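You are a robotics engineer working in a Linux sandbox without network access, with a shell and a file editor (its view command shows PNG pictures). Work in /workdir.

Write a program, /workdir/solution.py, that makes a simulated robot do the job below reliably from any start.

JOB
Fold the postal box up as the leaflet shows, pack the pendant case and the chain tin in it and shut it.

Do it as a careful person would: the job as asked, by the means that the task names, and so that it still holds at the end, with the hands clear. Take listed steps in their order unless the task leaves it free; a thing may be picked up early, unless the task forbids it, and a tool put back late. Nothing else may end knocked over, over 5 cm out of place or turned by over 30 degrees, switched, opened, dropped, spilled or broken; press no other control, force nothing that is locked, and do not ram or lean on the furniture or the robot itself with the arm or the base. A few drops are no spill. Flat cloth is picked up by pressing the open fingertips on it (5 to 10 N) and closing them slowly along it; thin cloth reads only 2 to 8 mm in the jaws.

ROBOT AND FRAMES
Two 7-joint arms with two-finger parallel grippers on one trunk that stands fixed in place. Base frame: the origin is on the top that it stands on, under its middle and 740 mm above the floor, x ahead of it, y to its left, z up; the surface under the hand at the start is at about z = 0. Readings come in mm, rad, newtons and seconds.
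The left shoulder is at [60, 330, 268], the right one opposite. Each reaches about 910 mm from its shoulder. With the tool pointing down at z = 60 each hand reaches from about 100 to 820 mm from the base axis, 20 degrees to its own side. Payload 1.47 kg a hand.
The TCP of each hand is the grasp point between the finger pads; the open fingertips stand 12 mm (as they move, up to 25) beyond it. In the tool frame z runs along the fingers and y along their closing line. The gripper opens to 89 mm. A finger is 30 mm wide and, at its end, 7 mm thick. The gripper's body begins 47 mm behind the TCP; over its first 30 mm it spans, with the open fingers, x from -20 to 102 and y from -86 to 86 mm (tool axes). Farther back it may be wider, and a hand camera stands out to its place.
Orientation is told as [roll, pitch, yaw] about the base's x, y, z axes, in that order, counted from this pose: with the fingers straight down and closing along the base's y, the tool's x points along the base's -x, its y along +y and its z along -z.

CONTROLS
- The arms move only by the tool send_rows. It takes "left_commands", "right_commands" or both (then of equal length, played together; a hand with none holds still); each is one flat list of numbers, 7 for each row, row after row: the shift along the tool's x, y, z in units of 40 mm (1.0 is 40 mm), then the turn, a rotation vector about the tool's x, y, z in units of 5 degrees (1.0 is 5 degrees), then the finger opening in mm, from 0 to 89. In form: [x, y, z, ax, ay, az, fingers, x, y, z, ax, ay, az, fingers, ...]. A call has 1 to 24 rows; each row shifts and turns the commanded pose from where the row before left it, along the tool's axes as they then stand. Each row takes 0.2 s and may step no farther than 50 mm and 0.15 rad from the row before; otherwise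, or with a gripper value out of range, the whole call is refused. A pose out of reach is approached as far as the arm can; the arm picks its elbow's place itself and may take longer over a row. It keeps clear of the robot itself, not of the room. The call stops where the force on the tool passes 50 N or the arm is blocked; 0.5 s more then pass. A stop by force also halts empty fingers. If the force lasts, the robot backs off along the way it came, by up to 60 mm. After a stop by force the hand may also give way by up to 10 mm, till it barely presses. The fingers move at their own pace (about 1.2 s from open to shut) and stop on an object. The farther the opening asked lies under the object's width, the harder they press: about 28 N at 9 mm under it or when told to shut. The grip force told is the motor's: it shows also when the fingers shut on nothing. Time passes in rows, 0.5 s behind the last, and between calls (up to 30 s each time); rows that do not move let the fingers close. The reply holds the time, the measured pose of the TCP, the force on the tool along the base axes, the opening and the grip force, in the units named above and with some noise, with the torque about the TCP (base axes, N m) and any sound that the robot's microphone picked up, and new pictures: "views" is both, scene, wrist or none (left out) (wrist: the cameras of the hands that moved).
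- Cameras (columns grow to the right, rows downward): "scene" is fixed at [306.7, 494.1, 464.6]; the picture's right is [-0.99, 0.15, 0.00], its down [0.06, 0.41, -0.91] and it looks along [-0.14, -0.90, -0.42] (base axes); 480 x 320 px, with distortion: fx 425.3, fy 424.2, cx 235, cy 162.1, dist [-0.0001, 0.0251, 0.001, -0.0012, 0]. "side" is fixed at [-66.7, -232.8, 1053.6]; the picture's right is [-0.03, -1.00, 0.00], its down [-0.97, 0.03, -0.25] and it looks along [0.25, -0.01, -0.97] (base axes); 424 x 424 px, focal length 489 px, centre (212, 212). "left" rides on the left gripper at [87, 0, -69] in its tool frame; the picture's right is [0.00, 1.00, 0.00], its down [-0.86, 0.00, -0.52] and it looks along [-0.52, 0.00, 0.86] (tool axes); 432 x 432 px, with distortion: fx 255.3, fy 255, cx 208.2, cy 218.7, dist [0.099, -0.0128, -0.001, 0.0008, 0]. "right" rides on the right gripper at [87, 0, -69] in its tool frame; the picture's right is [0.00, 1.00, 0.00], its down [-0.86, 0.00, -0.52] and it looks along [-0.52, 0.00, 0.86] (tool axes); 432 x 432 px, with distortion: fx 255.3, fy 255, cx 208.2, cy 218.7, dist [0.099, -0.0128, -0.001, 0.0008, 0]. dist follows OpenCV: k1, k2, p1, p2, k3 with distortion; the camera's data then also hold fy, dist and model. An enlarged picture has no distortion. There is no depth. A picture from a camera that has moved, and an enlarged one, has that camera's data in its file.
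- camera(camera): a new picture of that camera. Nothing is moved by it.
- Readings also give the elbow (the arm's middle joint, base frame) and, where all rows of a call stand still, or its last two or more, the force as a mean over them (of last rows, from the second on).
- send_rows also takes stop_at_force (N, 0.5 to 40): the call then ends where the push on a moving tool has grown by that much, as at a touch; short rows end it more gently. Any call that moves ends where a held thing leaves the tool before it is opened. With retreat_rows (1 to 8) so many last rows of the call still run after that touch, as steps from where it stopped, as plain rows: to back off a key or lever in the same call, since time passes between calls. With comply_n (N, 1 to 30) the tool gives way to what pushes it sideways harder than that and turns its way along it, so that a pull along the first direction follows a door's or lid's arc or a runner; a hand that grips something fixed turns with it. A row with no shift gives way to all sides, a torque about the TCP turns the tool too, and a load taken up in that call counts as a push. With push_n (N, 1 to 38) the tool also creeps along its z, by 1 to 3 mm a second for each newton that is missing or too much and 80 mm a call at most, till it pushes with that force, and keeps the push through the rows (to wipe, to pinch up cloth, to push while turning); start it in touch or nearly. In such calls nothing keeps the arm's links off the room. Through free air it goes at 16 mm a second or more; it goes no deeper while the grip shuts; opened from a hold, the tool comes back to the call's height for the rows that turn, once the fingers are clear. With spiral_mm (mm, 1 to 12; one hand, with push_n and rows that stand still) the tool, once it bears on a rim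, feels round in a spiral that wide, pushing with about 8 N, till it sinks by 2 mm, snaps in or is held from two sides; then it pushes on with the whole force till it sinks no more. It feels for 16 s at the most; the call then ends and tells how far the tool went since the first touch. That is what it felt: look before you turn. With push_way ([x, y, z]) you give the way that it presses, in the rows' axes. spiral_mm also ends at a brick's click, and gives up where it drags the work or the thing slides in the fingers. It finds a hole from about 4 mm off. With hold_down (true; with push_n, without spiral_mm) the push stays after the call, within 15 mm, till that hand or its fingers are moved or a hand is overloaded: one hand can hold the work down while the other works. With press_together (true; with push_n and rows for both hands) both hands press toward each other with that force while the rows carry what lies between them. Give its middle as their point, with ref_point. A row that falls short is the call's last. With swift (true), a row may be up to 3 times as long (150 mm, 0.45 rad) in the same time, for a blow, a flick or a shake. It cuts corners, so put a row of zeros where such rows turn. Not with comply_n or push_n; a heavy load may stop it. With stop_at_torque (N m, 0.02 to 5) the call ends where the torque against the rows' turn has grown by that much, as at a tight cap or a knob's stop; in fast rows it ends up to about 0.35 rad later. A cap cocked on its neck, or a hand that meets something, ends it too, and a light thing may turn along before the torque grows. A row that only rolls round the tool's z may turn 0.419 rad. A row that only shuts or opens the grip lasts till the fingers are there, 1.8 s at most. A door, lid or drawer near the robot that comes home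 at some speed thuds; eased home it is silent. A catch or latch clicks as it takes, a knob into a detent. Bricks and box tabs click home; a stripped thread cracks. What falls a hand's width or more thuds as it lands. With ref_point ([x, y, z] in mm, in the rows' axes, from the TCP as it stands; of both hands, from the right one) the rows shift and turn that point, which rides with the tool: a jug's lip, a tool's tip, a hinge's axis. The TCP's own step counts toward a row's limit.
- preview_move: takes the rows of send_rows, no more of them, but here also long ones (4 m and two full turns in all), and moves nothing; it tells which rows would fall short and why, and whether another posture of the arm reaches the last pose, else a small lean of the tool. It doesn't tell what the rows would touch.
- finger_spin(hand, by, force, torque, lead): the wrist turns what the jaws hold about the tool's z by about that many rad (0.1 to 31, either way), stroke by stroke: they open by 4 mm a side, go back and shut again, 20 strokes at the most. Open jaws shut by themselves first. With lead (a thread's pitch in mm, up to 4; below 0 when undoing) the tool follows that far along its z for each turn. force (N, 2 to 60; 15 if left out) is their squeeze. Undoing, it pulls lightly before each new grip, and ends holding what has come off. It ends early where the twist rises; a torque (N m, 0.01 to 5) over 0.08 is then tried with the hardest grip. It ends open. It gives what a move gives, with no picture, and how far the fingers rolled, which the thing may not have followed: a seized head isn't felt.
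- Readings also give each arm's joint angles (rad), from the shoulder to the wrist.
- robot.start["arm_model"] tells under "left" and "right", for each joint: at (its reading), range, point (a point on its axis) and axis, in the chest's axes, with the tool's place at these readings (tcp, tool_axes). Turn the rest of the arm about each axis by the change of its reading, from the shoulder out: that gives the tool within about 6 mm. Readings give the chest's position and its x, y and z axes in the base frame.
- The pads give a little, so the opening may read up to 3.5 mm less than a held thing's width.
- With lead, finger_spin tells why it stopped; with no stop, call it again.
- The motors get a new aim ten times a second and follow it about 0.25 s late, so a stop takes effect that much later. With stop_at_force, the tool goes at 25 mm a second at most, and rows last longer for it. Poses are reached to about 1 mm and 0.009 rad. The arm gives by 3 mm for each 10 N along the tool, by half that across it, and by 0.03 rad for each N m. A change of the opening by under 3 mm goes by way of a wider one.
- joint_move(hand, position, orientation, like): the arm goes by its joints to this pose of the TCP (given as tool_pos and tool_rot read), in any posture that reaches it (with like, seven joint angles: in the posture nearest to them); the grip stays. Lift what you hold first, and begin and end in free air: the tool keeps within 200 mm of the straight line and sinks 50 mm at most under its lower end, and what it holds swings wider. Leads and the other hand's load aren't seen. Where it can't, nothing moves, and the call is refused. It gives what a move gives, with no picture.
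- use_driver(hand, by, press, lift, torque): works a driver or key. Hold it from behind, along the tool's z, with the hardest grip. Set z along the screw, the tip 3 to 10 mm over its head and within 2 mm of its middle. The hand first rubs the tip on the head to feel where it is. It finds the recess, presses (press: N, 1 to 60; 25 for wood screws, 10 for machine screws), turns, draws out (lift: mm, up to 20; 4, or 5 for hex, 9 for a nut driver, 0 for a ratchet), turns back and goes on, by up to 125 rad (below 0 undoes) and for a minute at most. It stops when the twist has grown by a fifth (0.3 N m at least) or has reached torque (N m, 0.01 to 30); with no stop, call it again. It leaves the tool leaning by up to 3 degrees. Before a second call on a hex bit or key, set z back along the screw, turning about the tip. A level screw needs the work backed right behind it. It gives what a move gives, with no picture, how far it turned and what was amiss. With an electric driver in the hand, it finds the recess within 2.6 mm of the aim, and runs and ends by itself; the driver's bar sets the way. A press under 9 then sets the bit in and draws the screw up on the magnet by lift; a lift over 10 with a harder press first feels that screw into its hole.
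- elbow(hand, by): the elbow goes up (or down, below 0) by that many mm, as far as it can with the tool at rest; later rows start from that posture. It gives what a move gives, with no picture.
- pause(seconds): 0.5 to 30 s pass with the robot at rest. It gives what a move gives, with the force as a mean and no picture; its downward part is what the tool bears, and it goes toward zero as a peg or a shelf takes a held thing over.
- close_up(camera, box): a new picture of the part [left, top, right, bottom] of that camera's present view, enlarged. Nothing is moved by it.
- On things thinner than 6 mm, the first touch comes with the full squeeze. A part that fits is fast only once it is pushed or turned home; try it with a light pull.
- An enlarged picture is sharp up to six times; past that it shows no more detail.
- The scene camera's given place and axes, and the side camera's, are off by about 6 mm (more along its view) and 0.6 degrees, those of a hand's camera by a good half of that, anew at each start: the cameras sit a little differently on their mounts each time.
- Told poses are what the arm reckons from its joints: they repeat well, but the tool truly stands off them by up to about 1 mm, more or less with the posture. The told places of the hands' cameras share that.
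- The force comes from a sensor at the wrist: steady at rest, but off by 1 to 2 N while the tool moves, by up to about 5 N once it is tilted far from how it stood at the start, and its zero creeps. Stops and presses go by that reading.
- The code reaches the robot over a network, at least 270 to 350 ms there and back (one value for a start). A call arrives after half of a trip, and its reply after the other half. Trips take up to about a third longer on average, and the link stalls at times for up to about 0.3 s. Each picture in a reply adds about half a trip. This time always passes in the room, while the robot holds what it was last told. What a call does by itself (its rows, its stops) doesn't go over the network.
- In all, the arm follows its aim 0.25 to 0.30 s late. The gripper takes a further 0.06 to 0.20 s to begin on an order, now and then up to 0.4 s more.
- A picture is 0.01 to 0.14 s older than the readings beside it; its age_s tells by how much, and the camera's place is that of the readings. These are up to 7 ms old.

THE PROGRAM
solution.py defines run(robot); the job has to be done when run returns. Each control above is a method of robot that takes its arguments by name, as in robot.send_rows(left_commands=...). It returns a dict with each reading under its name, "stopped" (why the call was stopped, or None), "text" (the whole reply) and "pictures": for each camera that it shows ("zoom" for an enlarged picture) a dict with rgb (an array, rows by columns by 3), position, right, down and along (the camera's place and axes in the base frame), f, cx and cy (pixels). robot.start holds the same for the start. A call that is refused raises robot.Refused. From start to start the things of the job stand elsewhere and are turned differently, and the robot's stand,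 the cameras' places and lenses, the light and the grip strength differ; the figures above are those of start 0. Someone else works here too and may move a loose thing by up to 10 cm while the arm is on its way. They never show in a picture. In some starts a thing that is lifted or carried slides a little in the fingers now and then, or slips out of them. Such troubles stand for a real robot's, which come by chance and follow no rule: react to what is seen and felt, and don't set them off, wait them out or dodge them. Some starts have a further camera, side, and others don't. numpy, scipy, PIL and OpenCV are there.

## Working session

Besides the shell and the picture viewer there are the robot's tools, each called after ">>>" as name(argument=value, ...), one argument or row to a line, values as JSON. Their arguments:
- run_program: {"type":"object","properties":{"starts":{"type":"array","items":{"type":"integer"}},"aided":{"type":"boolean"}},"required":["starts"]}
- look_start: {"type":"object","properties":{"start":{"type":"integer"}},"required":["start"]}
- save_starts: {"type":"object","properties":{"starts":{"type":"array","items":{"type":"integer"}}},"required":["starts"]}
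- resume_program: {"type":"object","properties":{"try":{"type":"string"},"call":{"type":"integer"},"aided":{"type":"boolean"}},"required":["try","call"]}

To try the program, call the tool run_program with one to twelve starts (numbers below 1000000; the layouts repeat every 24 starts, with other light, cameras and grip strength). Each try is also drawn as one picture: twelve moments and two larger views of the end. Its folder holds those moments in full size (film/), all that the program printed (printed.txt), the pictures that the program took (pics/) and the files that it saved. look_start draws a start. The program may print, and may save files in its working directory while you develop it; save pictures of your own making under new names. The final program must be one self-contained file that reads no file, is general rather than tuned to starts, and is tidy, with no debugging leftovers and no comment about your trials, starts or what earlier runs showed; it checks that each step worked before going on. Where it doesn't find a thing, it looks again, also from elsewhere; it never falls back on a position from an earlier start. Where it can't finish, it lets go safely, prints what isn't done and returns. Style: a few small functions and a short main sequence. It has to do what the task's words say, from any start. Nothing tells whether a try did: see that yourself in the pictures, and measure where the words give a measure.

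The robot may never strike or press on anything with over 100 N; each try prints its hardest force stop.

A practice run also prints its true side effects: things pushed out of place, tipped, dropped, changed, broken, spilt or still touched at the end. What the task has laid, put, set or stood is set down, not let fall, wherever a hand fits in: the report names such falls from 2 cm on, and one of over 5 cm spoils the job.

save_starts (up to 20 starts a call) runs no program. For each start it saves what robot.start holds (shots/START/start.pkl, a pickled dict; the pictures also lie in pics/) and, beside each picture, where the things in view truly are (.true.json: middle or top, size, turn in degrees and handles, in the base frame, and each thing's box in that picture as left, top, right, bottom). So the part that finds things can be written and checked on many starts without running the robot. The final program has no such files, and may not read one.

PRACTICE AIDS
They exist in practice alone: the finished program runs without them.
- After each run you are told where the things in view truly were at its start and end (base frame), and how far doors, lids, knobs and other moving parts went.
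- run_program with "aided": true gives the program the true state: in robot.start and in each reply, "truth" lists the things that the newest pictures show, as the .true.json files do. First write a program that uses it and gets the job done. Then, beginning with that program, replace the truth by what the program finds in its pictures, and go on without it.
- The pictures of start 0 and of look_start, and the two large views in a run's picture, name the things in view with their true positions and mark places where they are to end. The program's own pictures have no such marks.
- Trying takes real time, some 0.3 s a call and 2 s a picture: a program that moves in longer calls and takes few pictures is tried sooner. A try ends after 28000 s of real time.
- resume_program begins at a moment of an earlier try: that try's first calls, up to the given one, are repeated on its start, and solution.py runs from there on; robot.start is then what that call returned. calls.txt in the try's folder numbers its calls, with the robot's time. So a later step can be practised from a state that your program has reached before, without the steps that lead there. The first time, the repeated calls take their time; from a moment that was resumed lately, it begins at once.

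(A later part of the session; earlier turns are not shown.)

```bash
cd /workdir; ls; wc -l src/*.py
```

```text
__pycache__
build.py
carve.pkl
carve.py
carve2.py
comp.py
dry.py
dry2.py
g.py
geo.py
lay.py
lib0.py
ortho.py
ov.py
pics
pl.py
prog.py
proto19.py
rec.py
resume.txt
runs
shots
solution.py
sph.py
src
start0
sv.py
t_d2.py
t_dbg.py
t_i.py
t_i2.py
t_plan.py
t_room.py
t_see.py
t_survey.py
t_v.py
tail.py
tools.py
v
  189 src/1_arm.py
   77 src/2_box.py
  168 src/3_see.py
  148 src/4_room.py
  368 src/5_steps.py
  235 src/6_plan.py
  160 src/7_drive.py
   95 src/8_route.py
  301 src/9_job.py
 1741 total
```

```bash
cd /workdir; cat src/1_arm.py src/2_box.py src/3_see.py
```

```text
"""Folds a postal box, packs the pendant case and the chain tin in it, and shuts it.

The hand cameras map the table and follow the box. Each fold is written once, in the frame of the
box, and is first sketched against the map to choose the hands and a place where both have room.
Lengths are in mm and forces in N; angles are in degrees, except those of the joints.
"""
import copy
import heapq
from collections import namedtuple
from functools import lru_cache, partial
from itertools import product

import cv2
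import numpy as np
from scipy import ndimage, sparse
from scipy.sparse.csgraph import dijkstra
from scipy.spatial.transform import Rotation

HANDS = ("left", "right")
OTHER = {"left": "right", "right": "left"}
UP = np.array([0.0, 0.0, 1.0])


class Failure(Exception):
    """The job cannot go on."""


class Upset(Exception):
    """A step met something unforeseen and has to begin anew."""


# ---------------------------------------------------------------- geometry

def sin(angle):
    return np.sin(np.radians(angle))


def cos(angle):
    return np.cos(np.radians(angle))


def heading(angle):
    """Level unit vector at this angle from x."""
    return np.array([cos(angle), sin(angle), 0.0])


def unit(vectors):
    return vectors / np.maximum(np.linalg.norm(vectors, axis=-1, keepdims=True), 1e-9)


def turn(axis, angle):
    """Rotation matrices about one axis by one or many angles."""
    cross = np.cross(np.eye(3), axis)
    angle = np.asarray(angle, float)[..., None, None]
    return np.eye(3) + sin(angle) * cross + (1 - cos(angle)) * (cross @ cross)


def to_base(place, points):
    """Points of a frame at place (x, y, yaw) in the base frame; either may be many."""
    place = np.asarray(place, float)
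    shift = place * [1, 1, 0]
    return points @ np.swapaxes(turn(UP, place[..., 2]), -1, -2) + shift[..., None, :]


def tool(camera, lean=0.0, toward=0.0):
    """Axes of a tool that points down, camera to one heading, its body leaning toward another."""
    upright = np.stack([heading(camera), heading(camera - 90), -UP], axis=1)
    return turn(heading(toward + 90), lean) @ upright


def tip_length(grip):
    """How far the fingertips stand beyond the TCP at this opening."""
    return np.interp(grip, [0, 20, 30, 45, 60, 70, 80, 89], [24.6, 25.4, 25, 23.8, 21, 18.8, 15.8, 12.4])


class Pose(namedtuple("Pose", "tip axes grip load", defaults=(0.0, (0.0, 0.0, 0.0)))):
    """Where the fingertips are, the tool's axes, the opening, and the force that the tool bears."""

    @property
    def tcp(self):
        return self.tip - self.axes[..., 2] * tip_length(self.grip)

    def moved(self, shift):
        return self._replace(tip=self.tip + shift, load=np.zeros(3))

    def bearing(self, load):
        return self._replace(load=np.asarray(load, float))

    def opened(self, grip):
        shift = self.axes[..., 2] * (tip_length(grip) - tip_length(self.grip))
        return self._replace(tip=self.tip + shift, grip=grip)

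    def seen_from(self, place):
        """This pose of a frame at place (one or many) in the base frame."""
        spin = turn(UP, np.asarray(place, float)[..., 2])
        tip = to_base(place, np.asarray(self.tip, float)[None])[..., 0, :]
        return Pose(tip, spin @ self.axes, self.grip, spin @ self.load)


# ---------------------------------------------------------------- kinematics

SHOULDER = {"left": np.array([60.0, 330.0, 268.0]), "right": np.array([60.0, -330.0, 268.0])}
SENSE = {"left": np.array([-1, 1, -1, 1, -1, 1, -1]), "right": np.ones(7)}
LINKS = np.array([[0, 0, 0], [0, 0, 293], [52.5, 0, 0], [-77.5, 0, 342.5], [0, 0, 0], [-76, 0, 97], [0, 0, 150]])
JOINT_AXES = np.eye(3)[[2, 1, 2, 1, 2, 1, 2]]
JOINT_GIVE = np.array([0.5, 0.9, 1.5, 1.1, 0.8, 1.6, 0.0]) * 1e-6
TOOL_FLIP = np.diag([-1.0, -1.0, 1.0])
TOOL_DOWN = np.diag([-1.0, 1.0, -1.0])

# Balls that cover the arm: link, centre (mirrored in y) and radius.
ARM_BALLS = [(0, 0, 62, -5, 54), (1, 0, 60, 70, 52), (1, 0, 0, 150, 52), (2, 0, 0, -80, 50), (2, 48, 46, -5, 50),
             (3, -40, 52, 50, 45), (3, -72, 22, 105, 45), (3, -77, 0, 160, 43), (4, 0, 0, -125, 43),
             (4, 0, 22, -70, 40), (4, 0, 40, -8, 45), (5, -35, 0, 0, 47), (5, -76, 0, 0, 44), (5, -76, 0, 50, 43)]
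ARM_BALLS = np.array(sorted({(k, x, side * y, z, r) for k, x, y, z, r in ARM_BALLS for side in (1, -1)}))
ARM_PARTS = len(ARM_BALLS)
UPPER_ARM = int((ARM_BALLS[:, 0] < 3).sum())


def hand_balls(grip):
    """Balls that cover the gripper and its camera, in the tool frame."""
    half, tip = grip / 2, tip_length(grip)
    pairs = [(0, half + 2, tip - 15, 16), (0, half + 10, tip - 42, 18), (0, max(33, half + 22), -40, 21),
             (11, 27, -70, 28), (-11, 27, -70, 28)]
    singles = [(0, 0, -105, 42), (0, 0, -140, 42), (-38, 0, -100, 23), (58, 0, -102, 18), (91, 0, -80, 26)]
    return np.array([(x, side * y, z, r) for x, y, z, r in pairs for side in (1, -1)] + singles)


def hand_at(pose):
    balls = hand_balls(pose.grip)
    return pose.tcp + balls[:, :3] @ pose.axes.T, balls[:, 3]


def link_frames(hand, joints):
    """Origin and axes of each link, and last of the tool, for one or many postures."""
    angles = np.degrees(joints) * SENSE[hand]
    origin, axes, frames = np.broadcast_to(SHOULDER[hand], angles.shape[:-1] + (3,)), np.eye(3), []
    for k in range(7):
        axes = axes @ turn(JOINT_AXES[k], angles[..., k])
        frames.append((origin, axes))
        origin = origin + axes @ LINKS[k]
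    return frames + [(origin, axes @ TOOL_FLIP)]


def body(hand, joints, grip):
    """Centres and radii of the balls that cover an arm and its hand."""
    groups = [ARM_BALLS[ARM_BALLS[:, 0] == k, 1:] for k in range(7)] + [hand_balls(grip)]
    centres = [origin[..., None, :] + balls[:, :3] @ np.swapaxes(axes, -1, -2)
               for (origin, axes), balls in zip(link_frames(hand, joints), groups)]
    return np.concatenate(centres, axis=-2), np.concatenate(groups)[:, 3]


def gaps_between(one, other):
    """Gap between each ball of one body and each of another."""
    (a, a_size), (b, b_size) = one, other
    square = (a * a).sum(-1)[..., None] + (b * b).sum(-1)[..., None, :] - 2 * a @ np.swapaxes(b, -1, -2)
    return np.sqrt(np.maximum(square, 0)) - a_size[:, None] - b_size


def solve(hand, pose):
    """Joints that reach a pose (one or many) with the elbow up, and how many rad they have to spare."""
    upper, lower = np.hypot(52.5, 293), np.hypot(77.5, 342.5)
    along = pose.axes[..., 2]
    hub = pose.tcp - 247 * along - SHOULDER[hand]
    forearm = unit(hub * [1, 1, 0])
    for _ in range(10):
        offset = unit(forearm - along * (forearm * along).sum(-1, keepdims=True))
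        x, y, z = np.moveaxis(hub - 76 * offset, -1, 0)
        stretch = (x * x + y * y + z * z - upper ** 2 - lower ** 2) / (2 * upper * lower)
        bend = np.arccos(np.clip(stretch, -1, 1))
        q1 = np.arctan2(y, x)
        q2 = np.arctan2(np.hypot(x, y), z) - np.arctan2(lower * np.sin(bend), upper + lower * np.cos(bend)) - 0.1773
        q4 = bend + 0.3998
        forearm = np.stack([np.sin(q2 + q4) * np.cos(q1), np.sin(q2 + q4) * np.sin(q1), np.cos(q2 + q4)], -1)
    elbow_axis = np.stack([-np.sin(q1), np.cos(q1), 0 * q1], -1)
    wrist_axis = unit(np.cross(forearm, along))
    q5 = np.arctan2((np.cross(elbow_axis, wrist_axis) * forearm).sum(-1), (elbow_axis * wrist_axis).sum(-1))
    q6 = np.arccos(np.clip((forearm * along).sum(-1), -1, 1))
    q7 = np.arctan2(-(pose.axes[..., 0] * wrist_axis).sum(-1), (pose.axes[..., 0] * offset).sum(-1))
    settled = np.where((offset * np.cross(along, wrist_axis)).sum(-1) > 0.9998, 1, -1)
    spare = np.min([2.4 - abs(q1), 3.1 - q4, bend - 0.4, 1.7 - abs(q5), q6 - 0.27, 2.85 - abs(q7), settled], axis=0)
    return np.stack([q1, q2, 0 * q1, q4, q5, q6, q7], -1) * SENSE[hand], spare


def compliance(hand, joints):
    """How many mm the fingertips give for each N."""
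    *frames, (tcp, axes) = link_frames(hand, joints)
    tip = tcp + 25 * axes[:, 2]
    arms = np.array([np.cross(frame @ axis, tip - origin) for (origin, frame), axis in zip(frames, JOINT_AXES)])
    return 0.12 * np.eye(3) + 0.16 * np.outer(axes[:, 2], axes[:, 2]) + arms.T * JOINT_GIVE @ arms
# ---------------------------------------------------------------- the box

# The box frame stands under the middle of the floor, x to the right side and y toward the lid.
# A panel hangs on its parent by a crease that lies `start` from that middle toward the heading `out`.
Panel = namedtuple("Panel", "parent out start outline")
CARD = 3.0
WALL_TOP = 54.6


def mirrored(half):
    return half + [(-x, y) for x, y in half[::-1]]


def cut_out():
    """The panels of the flat blank, each after its parent."""
    panels = {
        "floor": Panel(None, 0, 0, mirrored([(86.5, -71.6), (86.5, 71.6)])),
        "front wall": Panel("floor", -90, 71.6, mirrored([(88, -71.6), (88, -123.2)])),
        "wall top": Panel("front wall", -90, 123.2, mirrored([(84, -123.2), (84, -130)])),
        "inner wall": Panel("wall top", -90, 130, mirrored([(84, -130), (81.5, -179)])),
        "back wall": Panel("floor", 90, 71.6, mirrored([(86.5, 71.6), (86.5, 122.6)])),
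        "lid": Panel("back wall", 90, 122.6, mirrored([(82.5, 122.6), (82.5, 255.7)])),
        "flap": Panel("lid", 90, 255.7, mirrored([(77.5, 255.7), (65.5, 298.5)])),
    }
    side = np.array([(86.5, -68.5), (138, -68.5), (138, 68.5), (86.5, 68.5)])
    ear = np.array([(89.8, 68.3), (136, 68.3), (136, 107), (126, 127), (89.8, 127)])
    wing = np.array([(82, 128), (98, 135), (112, 152), (125, 174), (125, 231), (82, 247.5)])
    for name, across, out in (("right", 1, 0), ("left", -1, 180)):
        panels[f"{name} side"] = Panel("floor", out, 86.5, side * [across, 1])
        panels[f"{name} front ear"] = Panel(f"{name} side", -90, 68.3, ear * [across, -1])
        panels[f"{name} back ear"] = Panel(f"{name} side", 90, 68.3, ear * [across, 1])
        panels[f"{name} wing"] = Panel("lid", out, 82, wing * [across, 1])
    return panels


PANELS = cut_out()


def fold(angles):
    """For each panel, the rotation and shift that take it from the flat blank to these fold angles."""
    moves = {None: (np.eye(3), np.zeros(3))}
    for name, panel in PANELS.items():
        spin, shift = moves[panel.parent]
        own = turn(heading(panel.out - 90), angles.get(name, 0.0))
        crease = heading(panel.out) * panel.start + UP * CARD / 2
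        moves[name] = spin @ own, shift + spin @ (crease - own @ crease)
    return moves


@lru_cache(None)
def flat_rim(name, spacing):
    """Corners of a flat panel in its mid plane, and points along its rim with their directions."""
    corners = np.array([(x, y, CARD / 2) for x, y in PANELS[name].outline])
    points, directions = [], []
    for start, end in zip(corners, np.roll(corners, -1, axis=0)):
        count = int(np.ceil(np.linalg.norm(end - start) / spacing))
        points += [start + (end - start) * (k + 0.5) / count for k in range(count)]
        directions += [unit(end - start)] * count
    return corners, np.array(points), np.array(directions)


def shape(angles, spacing=8):
    """The folded box: corners by panel, and rim points with their directions and panel normals."""
    moves, corners, points, directions, normals = fold(angles), [], [], [], []
    for name in PANELS:
        (spin, shift), (flat_corners, rim, along) = moves[name], flat_rim(name, spacing)
        corners.append(flat_corners @ spin.T + shift)
        points.append(rim @ spin.T + shift)
        directions.append(along @ spin.T)
        normals.append(np.tile(spin[:, 2], (len(rim), 1)))
    return corners, np.vstack(points), np.vstack(directions), np.vstack(normals)


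def box_points(angles):
    """A few hundred points that outline the folded box."""
    corners, rim, _, _ = shape(angles, 30)
    return np.vstack(corners + [rim])
# ---------------------------------------------------------------- pictures

def chroma(rgb):
    """Log of red over green, log of blue over green, and log of green."""
    red, green, blue = np.moveaxis(np.log(cv2.GaussianBlur(rgb, (0, 0), 1.0) + 1), -1, 0)
    return np.stack([red - green, blue - green, green], axis=-1)


def table_colour(pictures):
    """The colour that one camera gives to the green table."""
    colours = np.vstack([chroma(p["rgb"].astype(np.float32))[::3, ::3].reshape(-1, 3) for p in pictures])
    colours = colours[colours[:, 2] > 3.9]
    greenness = -colours[:, :2].mean(axis=1)
    return np.median(colours[greenness > np.percentile(greenness, 92) - 0.03], axis=0)


class View:
    """A picture without distortion, sorted by colour against the table's green."""

    def __init__(self, camera, picture, table, mount):
        self.camera, self.mount = camera, mount
        self.lens = np.array([[picture["f"], 0, picture["cx"]], [0, picture.get("fy", picture["f"]), picture["cy"]], [0, 0, 1]])
        self.position = np.array(picture["position"], float)
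        self.axes = np.stack([picture[key] for key in ("right", "down", "along")], axis=1)
        rgb = cv2.undistort(picture["rgb"].astype(np.float32), self.lens, np.array(picture.get("dist", [0.0] * 5), float))
        red, blue, light = np.moveaxis(chroma(rgb) - [table[0], table[1], 0], -1, 0)
        self.seen = ndimage.binary_erosion(rgb.max(axis=-1) > 0, iterations=3)
        burnt = rgb[..., 0] > 240
        self.table = self.seen & (abs(red) < 0.07) & (abs(blue) < 0.07) & (light > 3.1) & ~burnt
        light = light - (np.median(light[self.table]) if self.table.sum() > 3000 else table[2])
        self.card = self.seen & (red > 0.11) & ((abs(red - blue - 0.27) < 0.1) & (light > -0.4) | burnt)
        self.wood = self.seen & (abs(red - blue - 0.52) < 0.14) & (light > -0.4)
        self.white = self.seen & (red > 0.06) & (red - blue < 0.2) & (light > 0.35) & ~burnt
        self.black = self.seen & (red > 0.06) & (blue > 0.085) & (light < 0.15)
        self.dark = ndimage.binary_closing(self.black | self.seen & (light < -0.5) & ~self.table, iterations=3)
        self.bright = ndimage.binary_closing(self.seen & (red > 0.06) & (light > 0.35) & ~self.wood, iterations=2)
        self.gaudy = self.seen & (red - blue > 1.0) & (light > -0.5)
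        self.grey = self.seen & (light > -0.4) & (blue < 0.09)
        self.warmth = cv2.GaussianBlur(rgb[..., 0] * np.exp(-table[0]) - rgb[..., 1], (0, 0), 0.7).astype(np.float32)

    def placed(self, mount=None):
        """Position and axes of the camera with its mount's error (mm and degrees) taken out."""
        mount = self.mount if mount is None else mount
        return self.position + self.axes @ mount[:3], self.axes @ Rotation.from_rotvec(np.radians(mount[3:])).as_matrix()

    def project(self, points, mount=None):
        position, axes = self.placed(mount)
        local = (points - position) @ axes
        return local[..., :2] / np.maximum(local[..., 2:], 10) * np.diag(self.lens)[:2] + self.lens[:2, 2]

    def on_level(self, pixels, height):
        """Where the rays through these pixels meet a level plane."""
        position, axes = self.placed()
        rays = np.c_[pixels, np.ones(len(pixels))] @ np.linalg.inv(self.lens).T @ axes.T
        return position + rays * (height - position[2]) / np.minimum(rays[:, 2:], -1e-3)


def sample(image, pixels):
    """The image at these pixels, 0 outside it."""
    pixels = np.clip(pixels, -9, 9999).astype(np.float32)
    return cv2.remap(image.astype(np.float32), pixels[..., 0], pixels[..., 1], cv2.INTER_LINEAR)


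def silhouette(view, place, corners):
    mask = np.zeros(view.table.shape, np.uint8)
    for panel in corners:
        cv2.fillPoly(mask, [np.round(view.project(to_base(place, panel)) * 16).astype(np.int32)], 1, shift=4)
    return mask


def outline(view, place, angles):
    """The rim points on the box's outline in a view: their numbers, pixels and outward directions,
    half the card's thickness there in pixels, and the pixels to a mm."""
    corners, points, directions, normals = shape(angles)
    pixels, ahead, face = (view.project(to_base(place, points + step)) for step in (0, directions, normals * CARD / 2))
    outward = unit(ahead - pixels)[:, ::-1] * [1, -1]
    covered = sample(silhouette(view, place, corners), pixels[:, None] + outward[:, None] * np.c_[[-5, -2.5, 2.5, 5]])
    outward *= np.sign(covered[:, 1] - covered[:, 2])[:, None]
    chosen = np.flatnonzero(abs(covered @ [1, 1, -1, -1]) > 1.7)
    half = abs(((face - pixels) * outward).sum(axis=1))
    scale = view.lens[0, 0] / np.linalg.norm(to_base(place, points) - view.position, axis=1)
    return chosen, pixels[chosen], outward[chosen], half[chosen], scale[chosen]


def find_edges(view, place, angles, reach):
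    """Rim points that show against the table: their numbers, the pixels where the card's mid plane
    ends in the picture, and the outward directions there. Looks `reach` mm to either side."""
    chosen, pixels, outward, half, scale = outline(view, place, angles)
    if len(chosen) == 0:
        return chosen, pixels, outward
    steps = np.arange(-int(reach * scale.max()) - 6, int(reach * scale.max()) + 7)
    line = pixels[:, None] + outward[:, None] * (half[:, None] + steps)[..., None]
    warmth = sample(view.warmth, line)
    fall = warmth[:, 2:-4] - warmth[:, 4:-2]
    allowed = sample(view.card, line)[:, :-6] * sample(view.table, line)[:, 6:] > 0.3
    allowed &= abs(steps[3:-3]) <= reach * scale[:, None] + 1
    best = np.argmax((fall * allowed / (1 + abs(steps[3:-3]) / 20))[:, 1:-1], axis=1) + 1
    before, peak, after = (fall[np.arange(len(best)), best + k] for k in (-1, 0, 1))
    found = allowed[np.arange(len(best)), best] & (peak > 4) & (peak >= np.maximum(before, after))
    offset = steps[best + 3] + 0.5 * (after - before) / np.maximum(2 * peak - before - after, 1e-3)
    return chosen[found], (pixels + outward * offset[:, None])[found], outward[found]


def agreement(views, place, angles):
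    """How many points of the box's outline the views bear out, and how many they speak against."""
    good = bad = 0
    for view in views:
        chosen, pixels, outward, half, scale = outline(view, place, angles)
        if len(chosen):
            across = pixels[:, None] + outward[:, None] * (half[:, None] + (2 + 2 * scale[:, None]) * [-1, 1])[..., None]
            card, table = sample(view.card, across) > 0.5, sample(view.table, across) > 0.5
            good, bad = good + (card[:, 0] & table[:, 1]).sum(), bad + (table[:, 0] | card.all(axis=1)).sum()
    return good, bad


def gauge(views, place, angles, name):
    """The angle of one fold that puts the least table inside the box's outline and the least card outside it."""

    def misfit(angle):
        corners = shape({**angles, name: angle})[0]
        return sum(np.where(silhouette(view, place, corners), view.table, view.card).sum() for view in views)

    trials = [angles.get(name, 0), *range(-70 if "ear" in name else 0, 101, 10)]
    return min(trials, key=lambda angle: misfit(angle) + 6 * abs(angle - trials[0]))


class Tracker:
    """Fits the box to the hand cameras' views, and learns the errors of their mounts on the way."""

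    def __init__(self):
        self.mounts = np.zeros(12)
        self.certainty = np.diag(np.tile([2.2, 2.2, 5.0, 0.3, 0.3, 0.3], 2) ** -2.0)

    def mount(self, camera):
        return self.mounts.reshape(2, 6)[HANDS.index(camera)] if camera in HANDS else np.zeros(6)

    @staticmethod
    def residuals(state, angles, loose, views, edges):
        points = to_base(state[12:15], shape({**angles, **dict(zip(loose, state[15:]))})[1])
        mounts = dict(zip(HANDS, state[:12].reshape(2, 6)))
        return np.concatenate([((view.project(points[chosen], mounts[view.camera]) - pixels) * outward).sum(axis=1)
                               for view, (chosen, pixels, outward) in zip(views, edges)])

    def fit(self, views, place, angles, loose=(), reaches=(16, 10, 6, 3, 3), learn=False):
        """The place, the angles (those in `loose` may change) and how far off the place may be."""
        prior = np.r_[self.mounts, place, [angles.get(name, 0.0) for name in loose]]
        weight = np.diag(np.r_[np.zeros(12), np.r_[40, 40, 15, [12.0] * len(loose)] ** -2.0])
        weight[:12, :12] = self.certainty
        state = prior.copy()
        for reach in reaches:
            now = {**angles, **dict(zip(loose, state[15:]))}
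            for view in views:
                view.mount = state[:12].reshape(2, 6)[HANDS.index(view.camera)].copy()
            edges = [find_edges(view, state[12:15], now, reach) for view in views]
            errors = self.residuals(state, angles, loose, views, edges)
            slopes = np.array([self.residuals(state + 0.1 * step, angles, loose, views, edges) - errors
                               for step in np.eye(len(state))]).T / 0.1
            change = np.zeros(len(state))
            for width in (reach, reach / 2, reach / 4):
                trust = 0.15 / (1 + ((errors + slopes @ change) / width) ** 2) ** 2
                total = weight + slopes.T * trust @ slopes
                change = np.linalg.solve(total, weight @ (prior - state) - slopes.T * trust @ errors)
            state += change
        spread = np.linalg.inv(total)
        if learn:
            self.mounts[:], self.certainty = state[:12], np.linalg.inv(spread[:12, :12])
        doubt = np.sqrt(np.diag(spread)[12:15] @ [1, 1, 4])
        return state[12:15], {**angles, **dict(zip(loose, state[15:]))}, doubt
```

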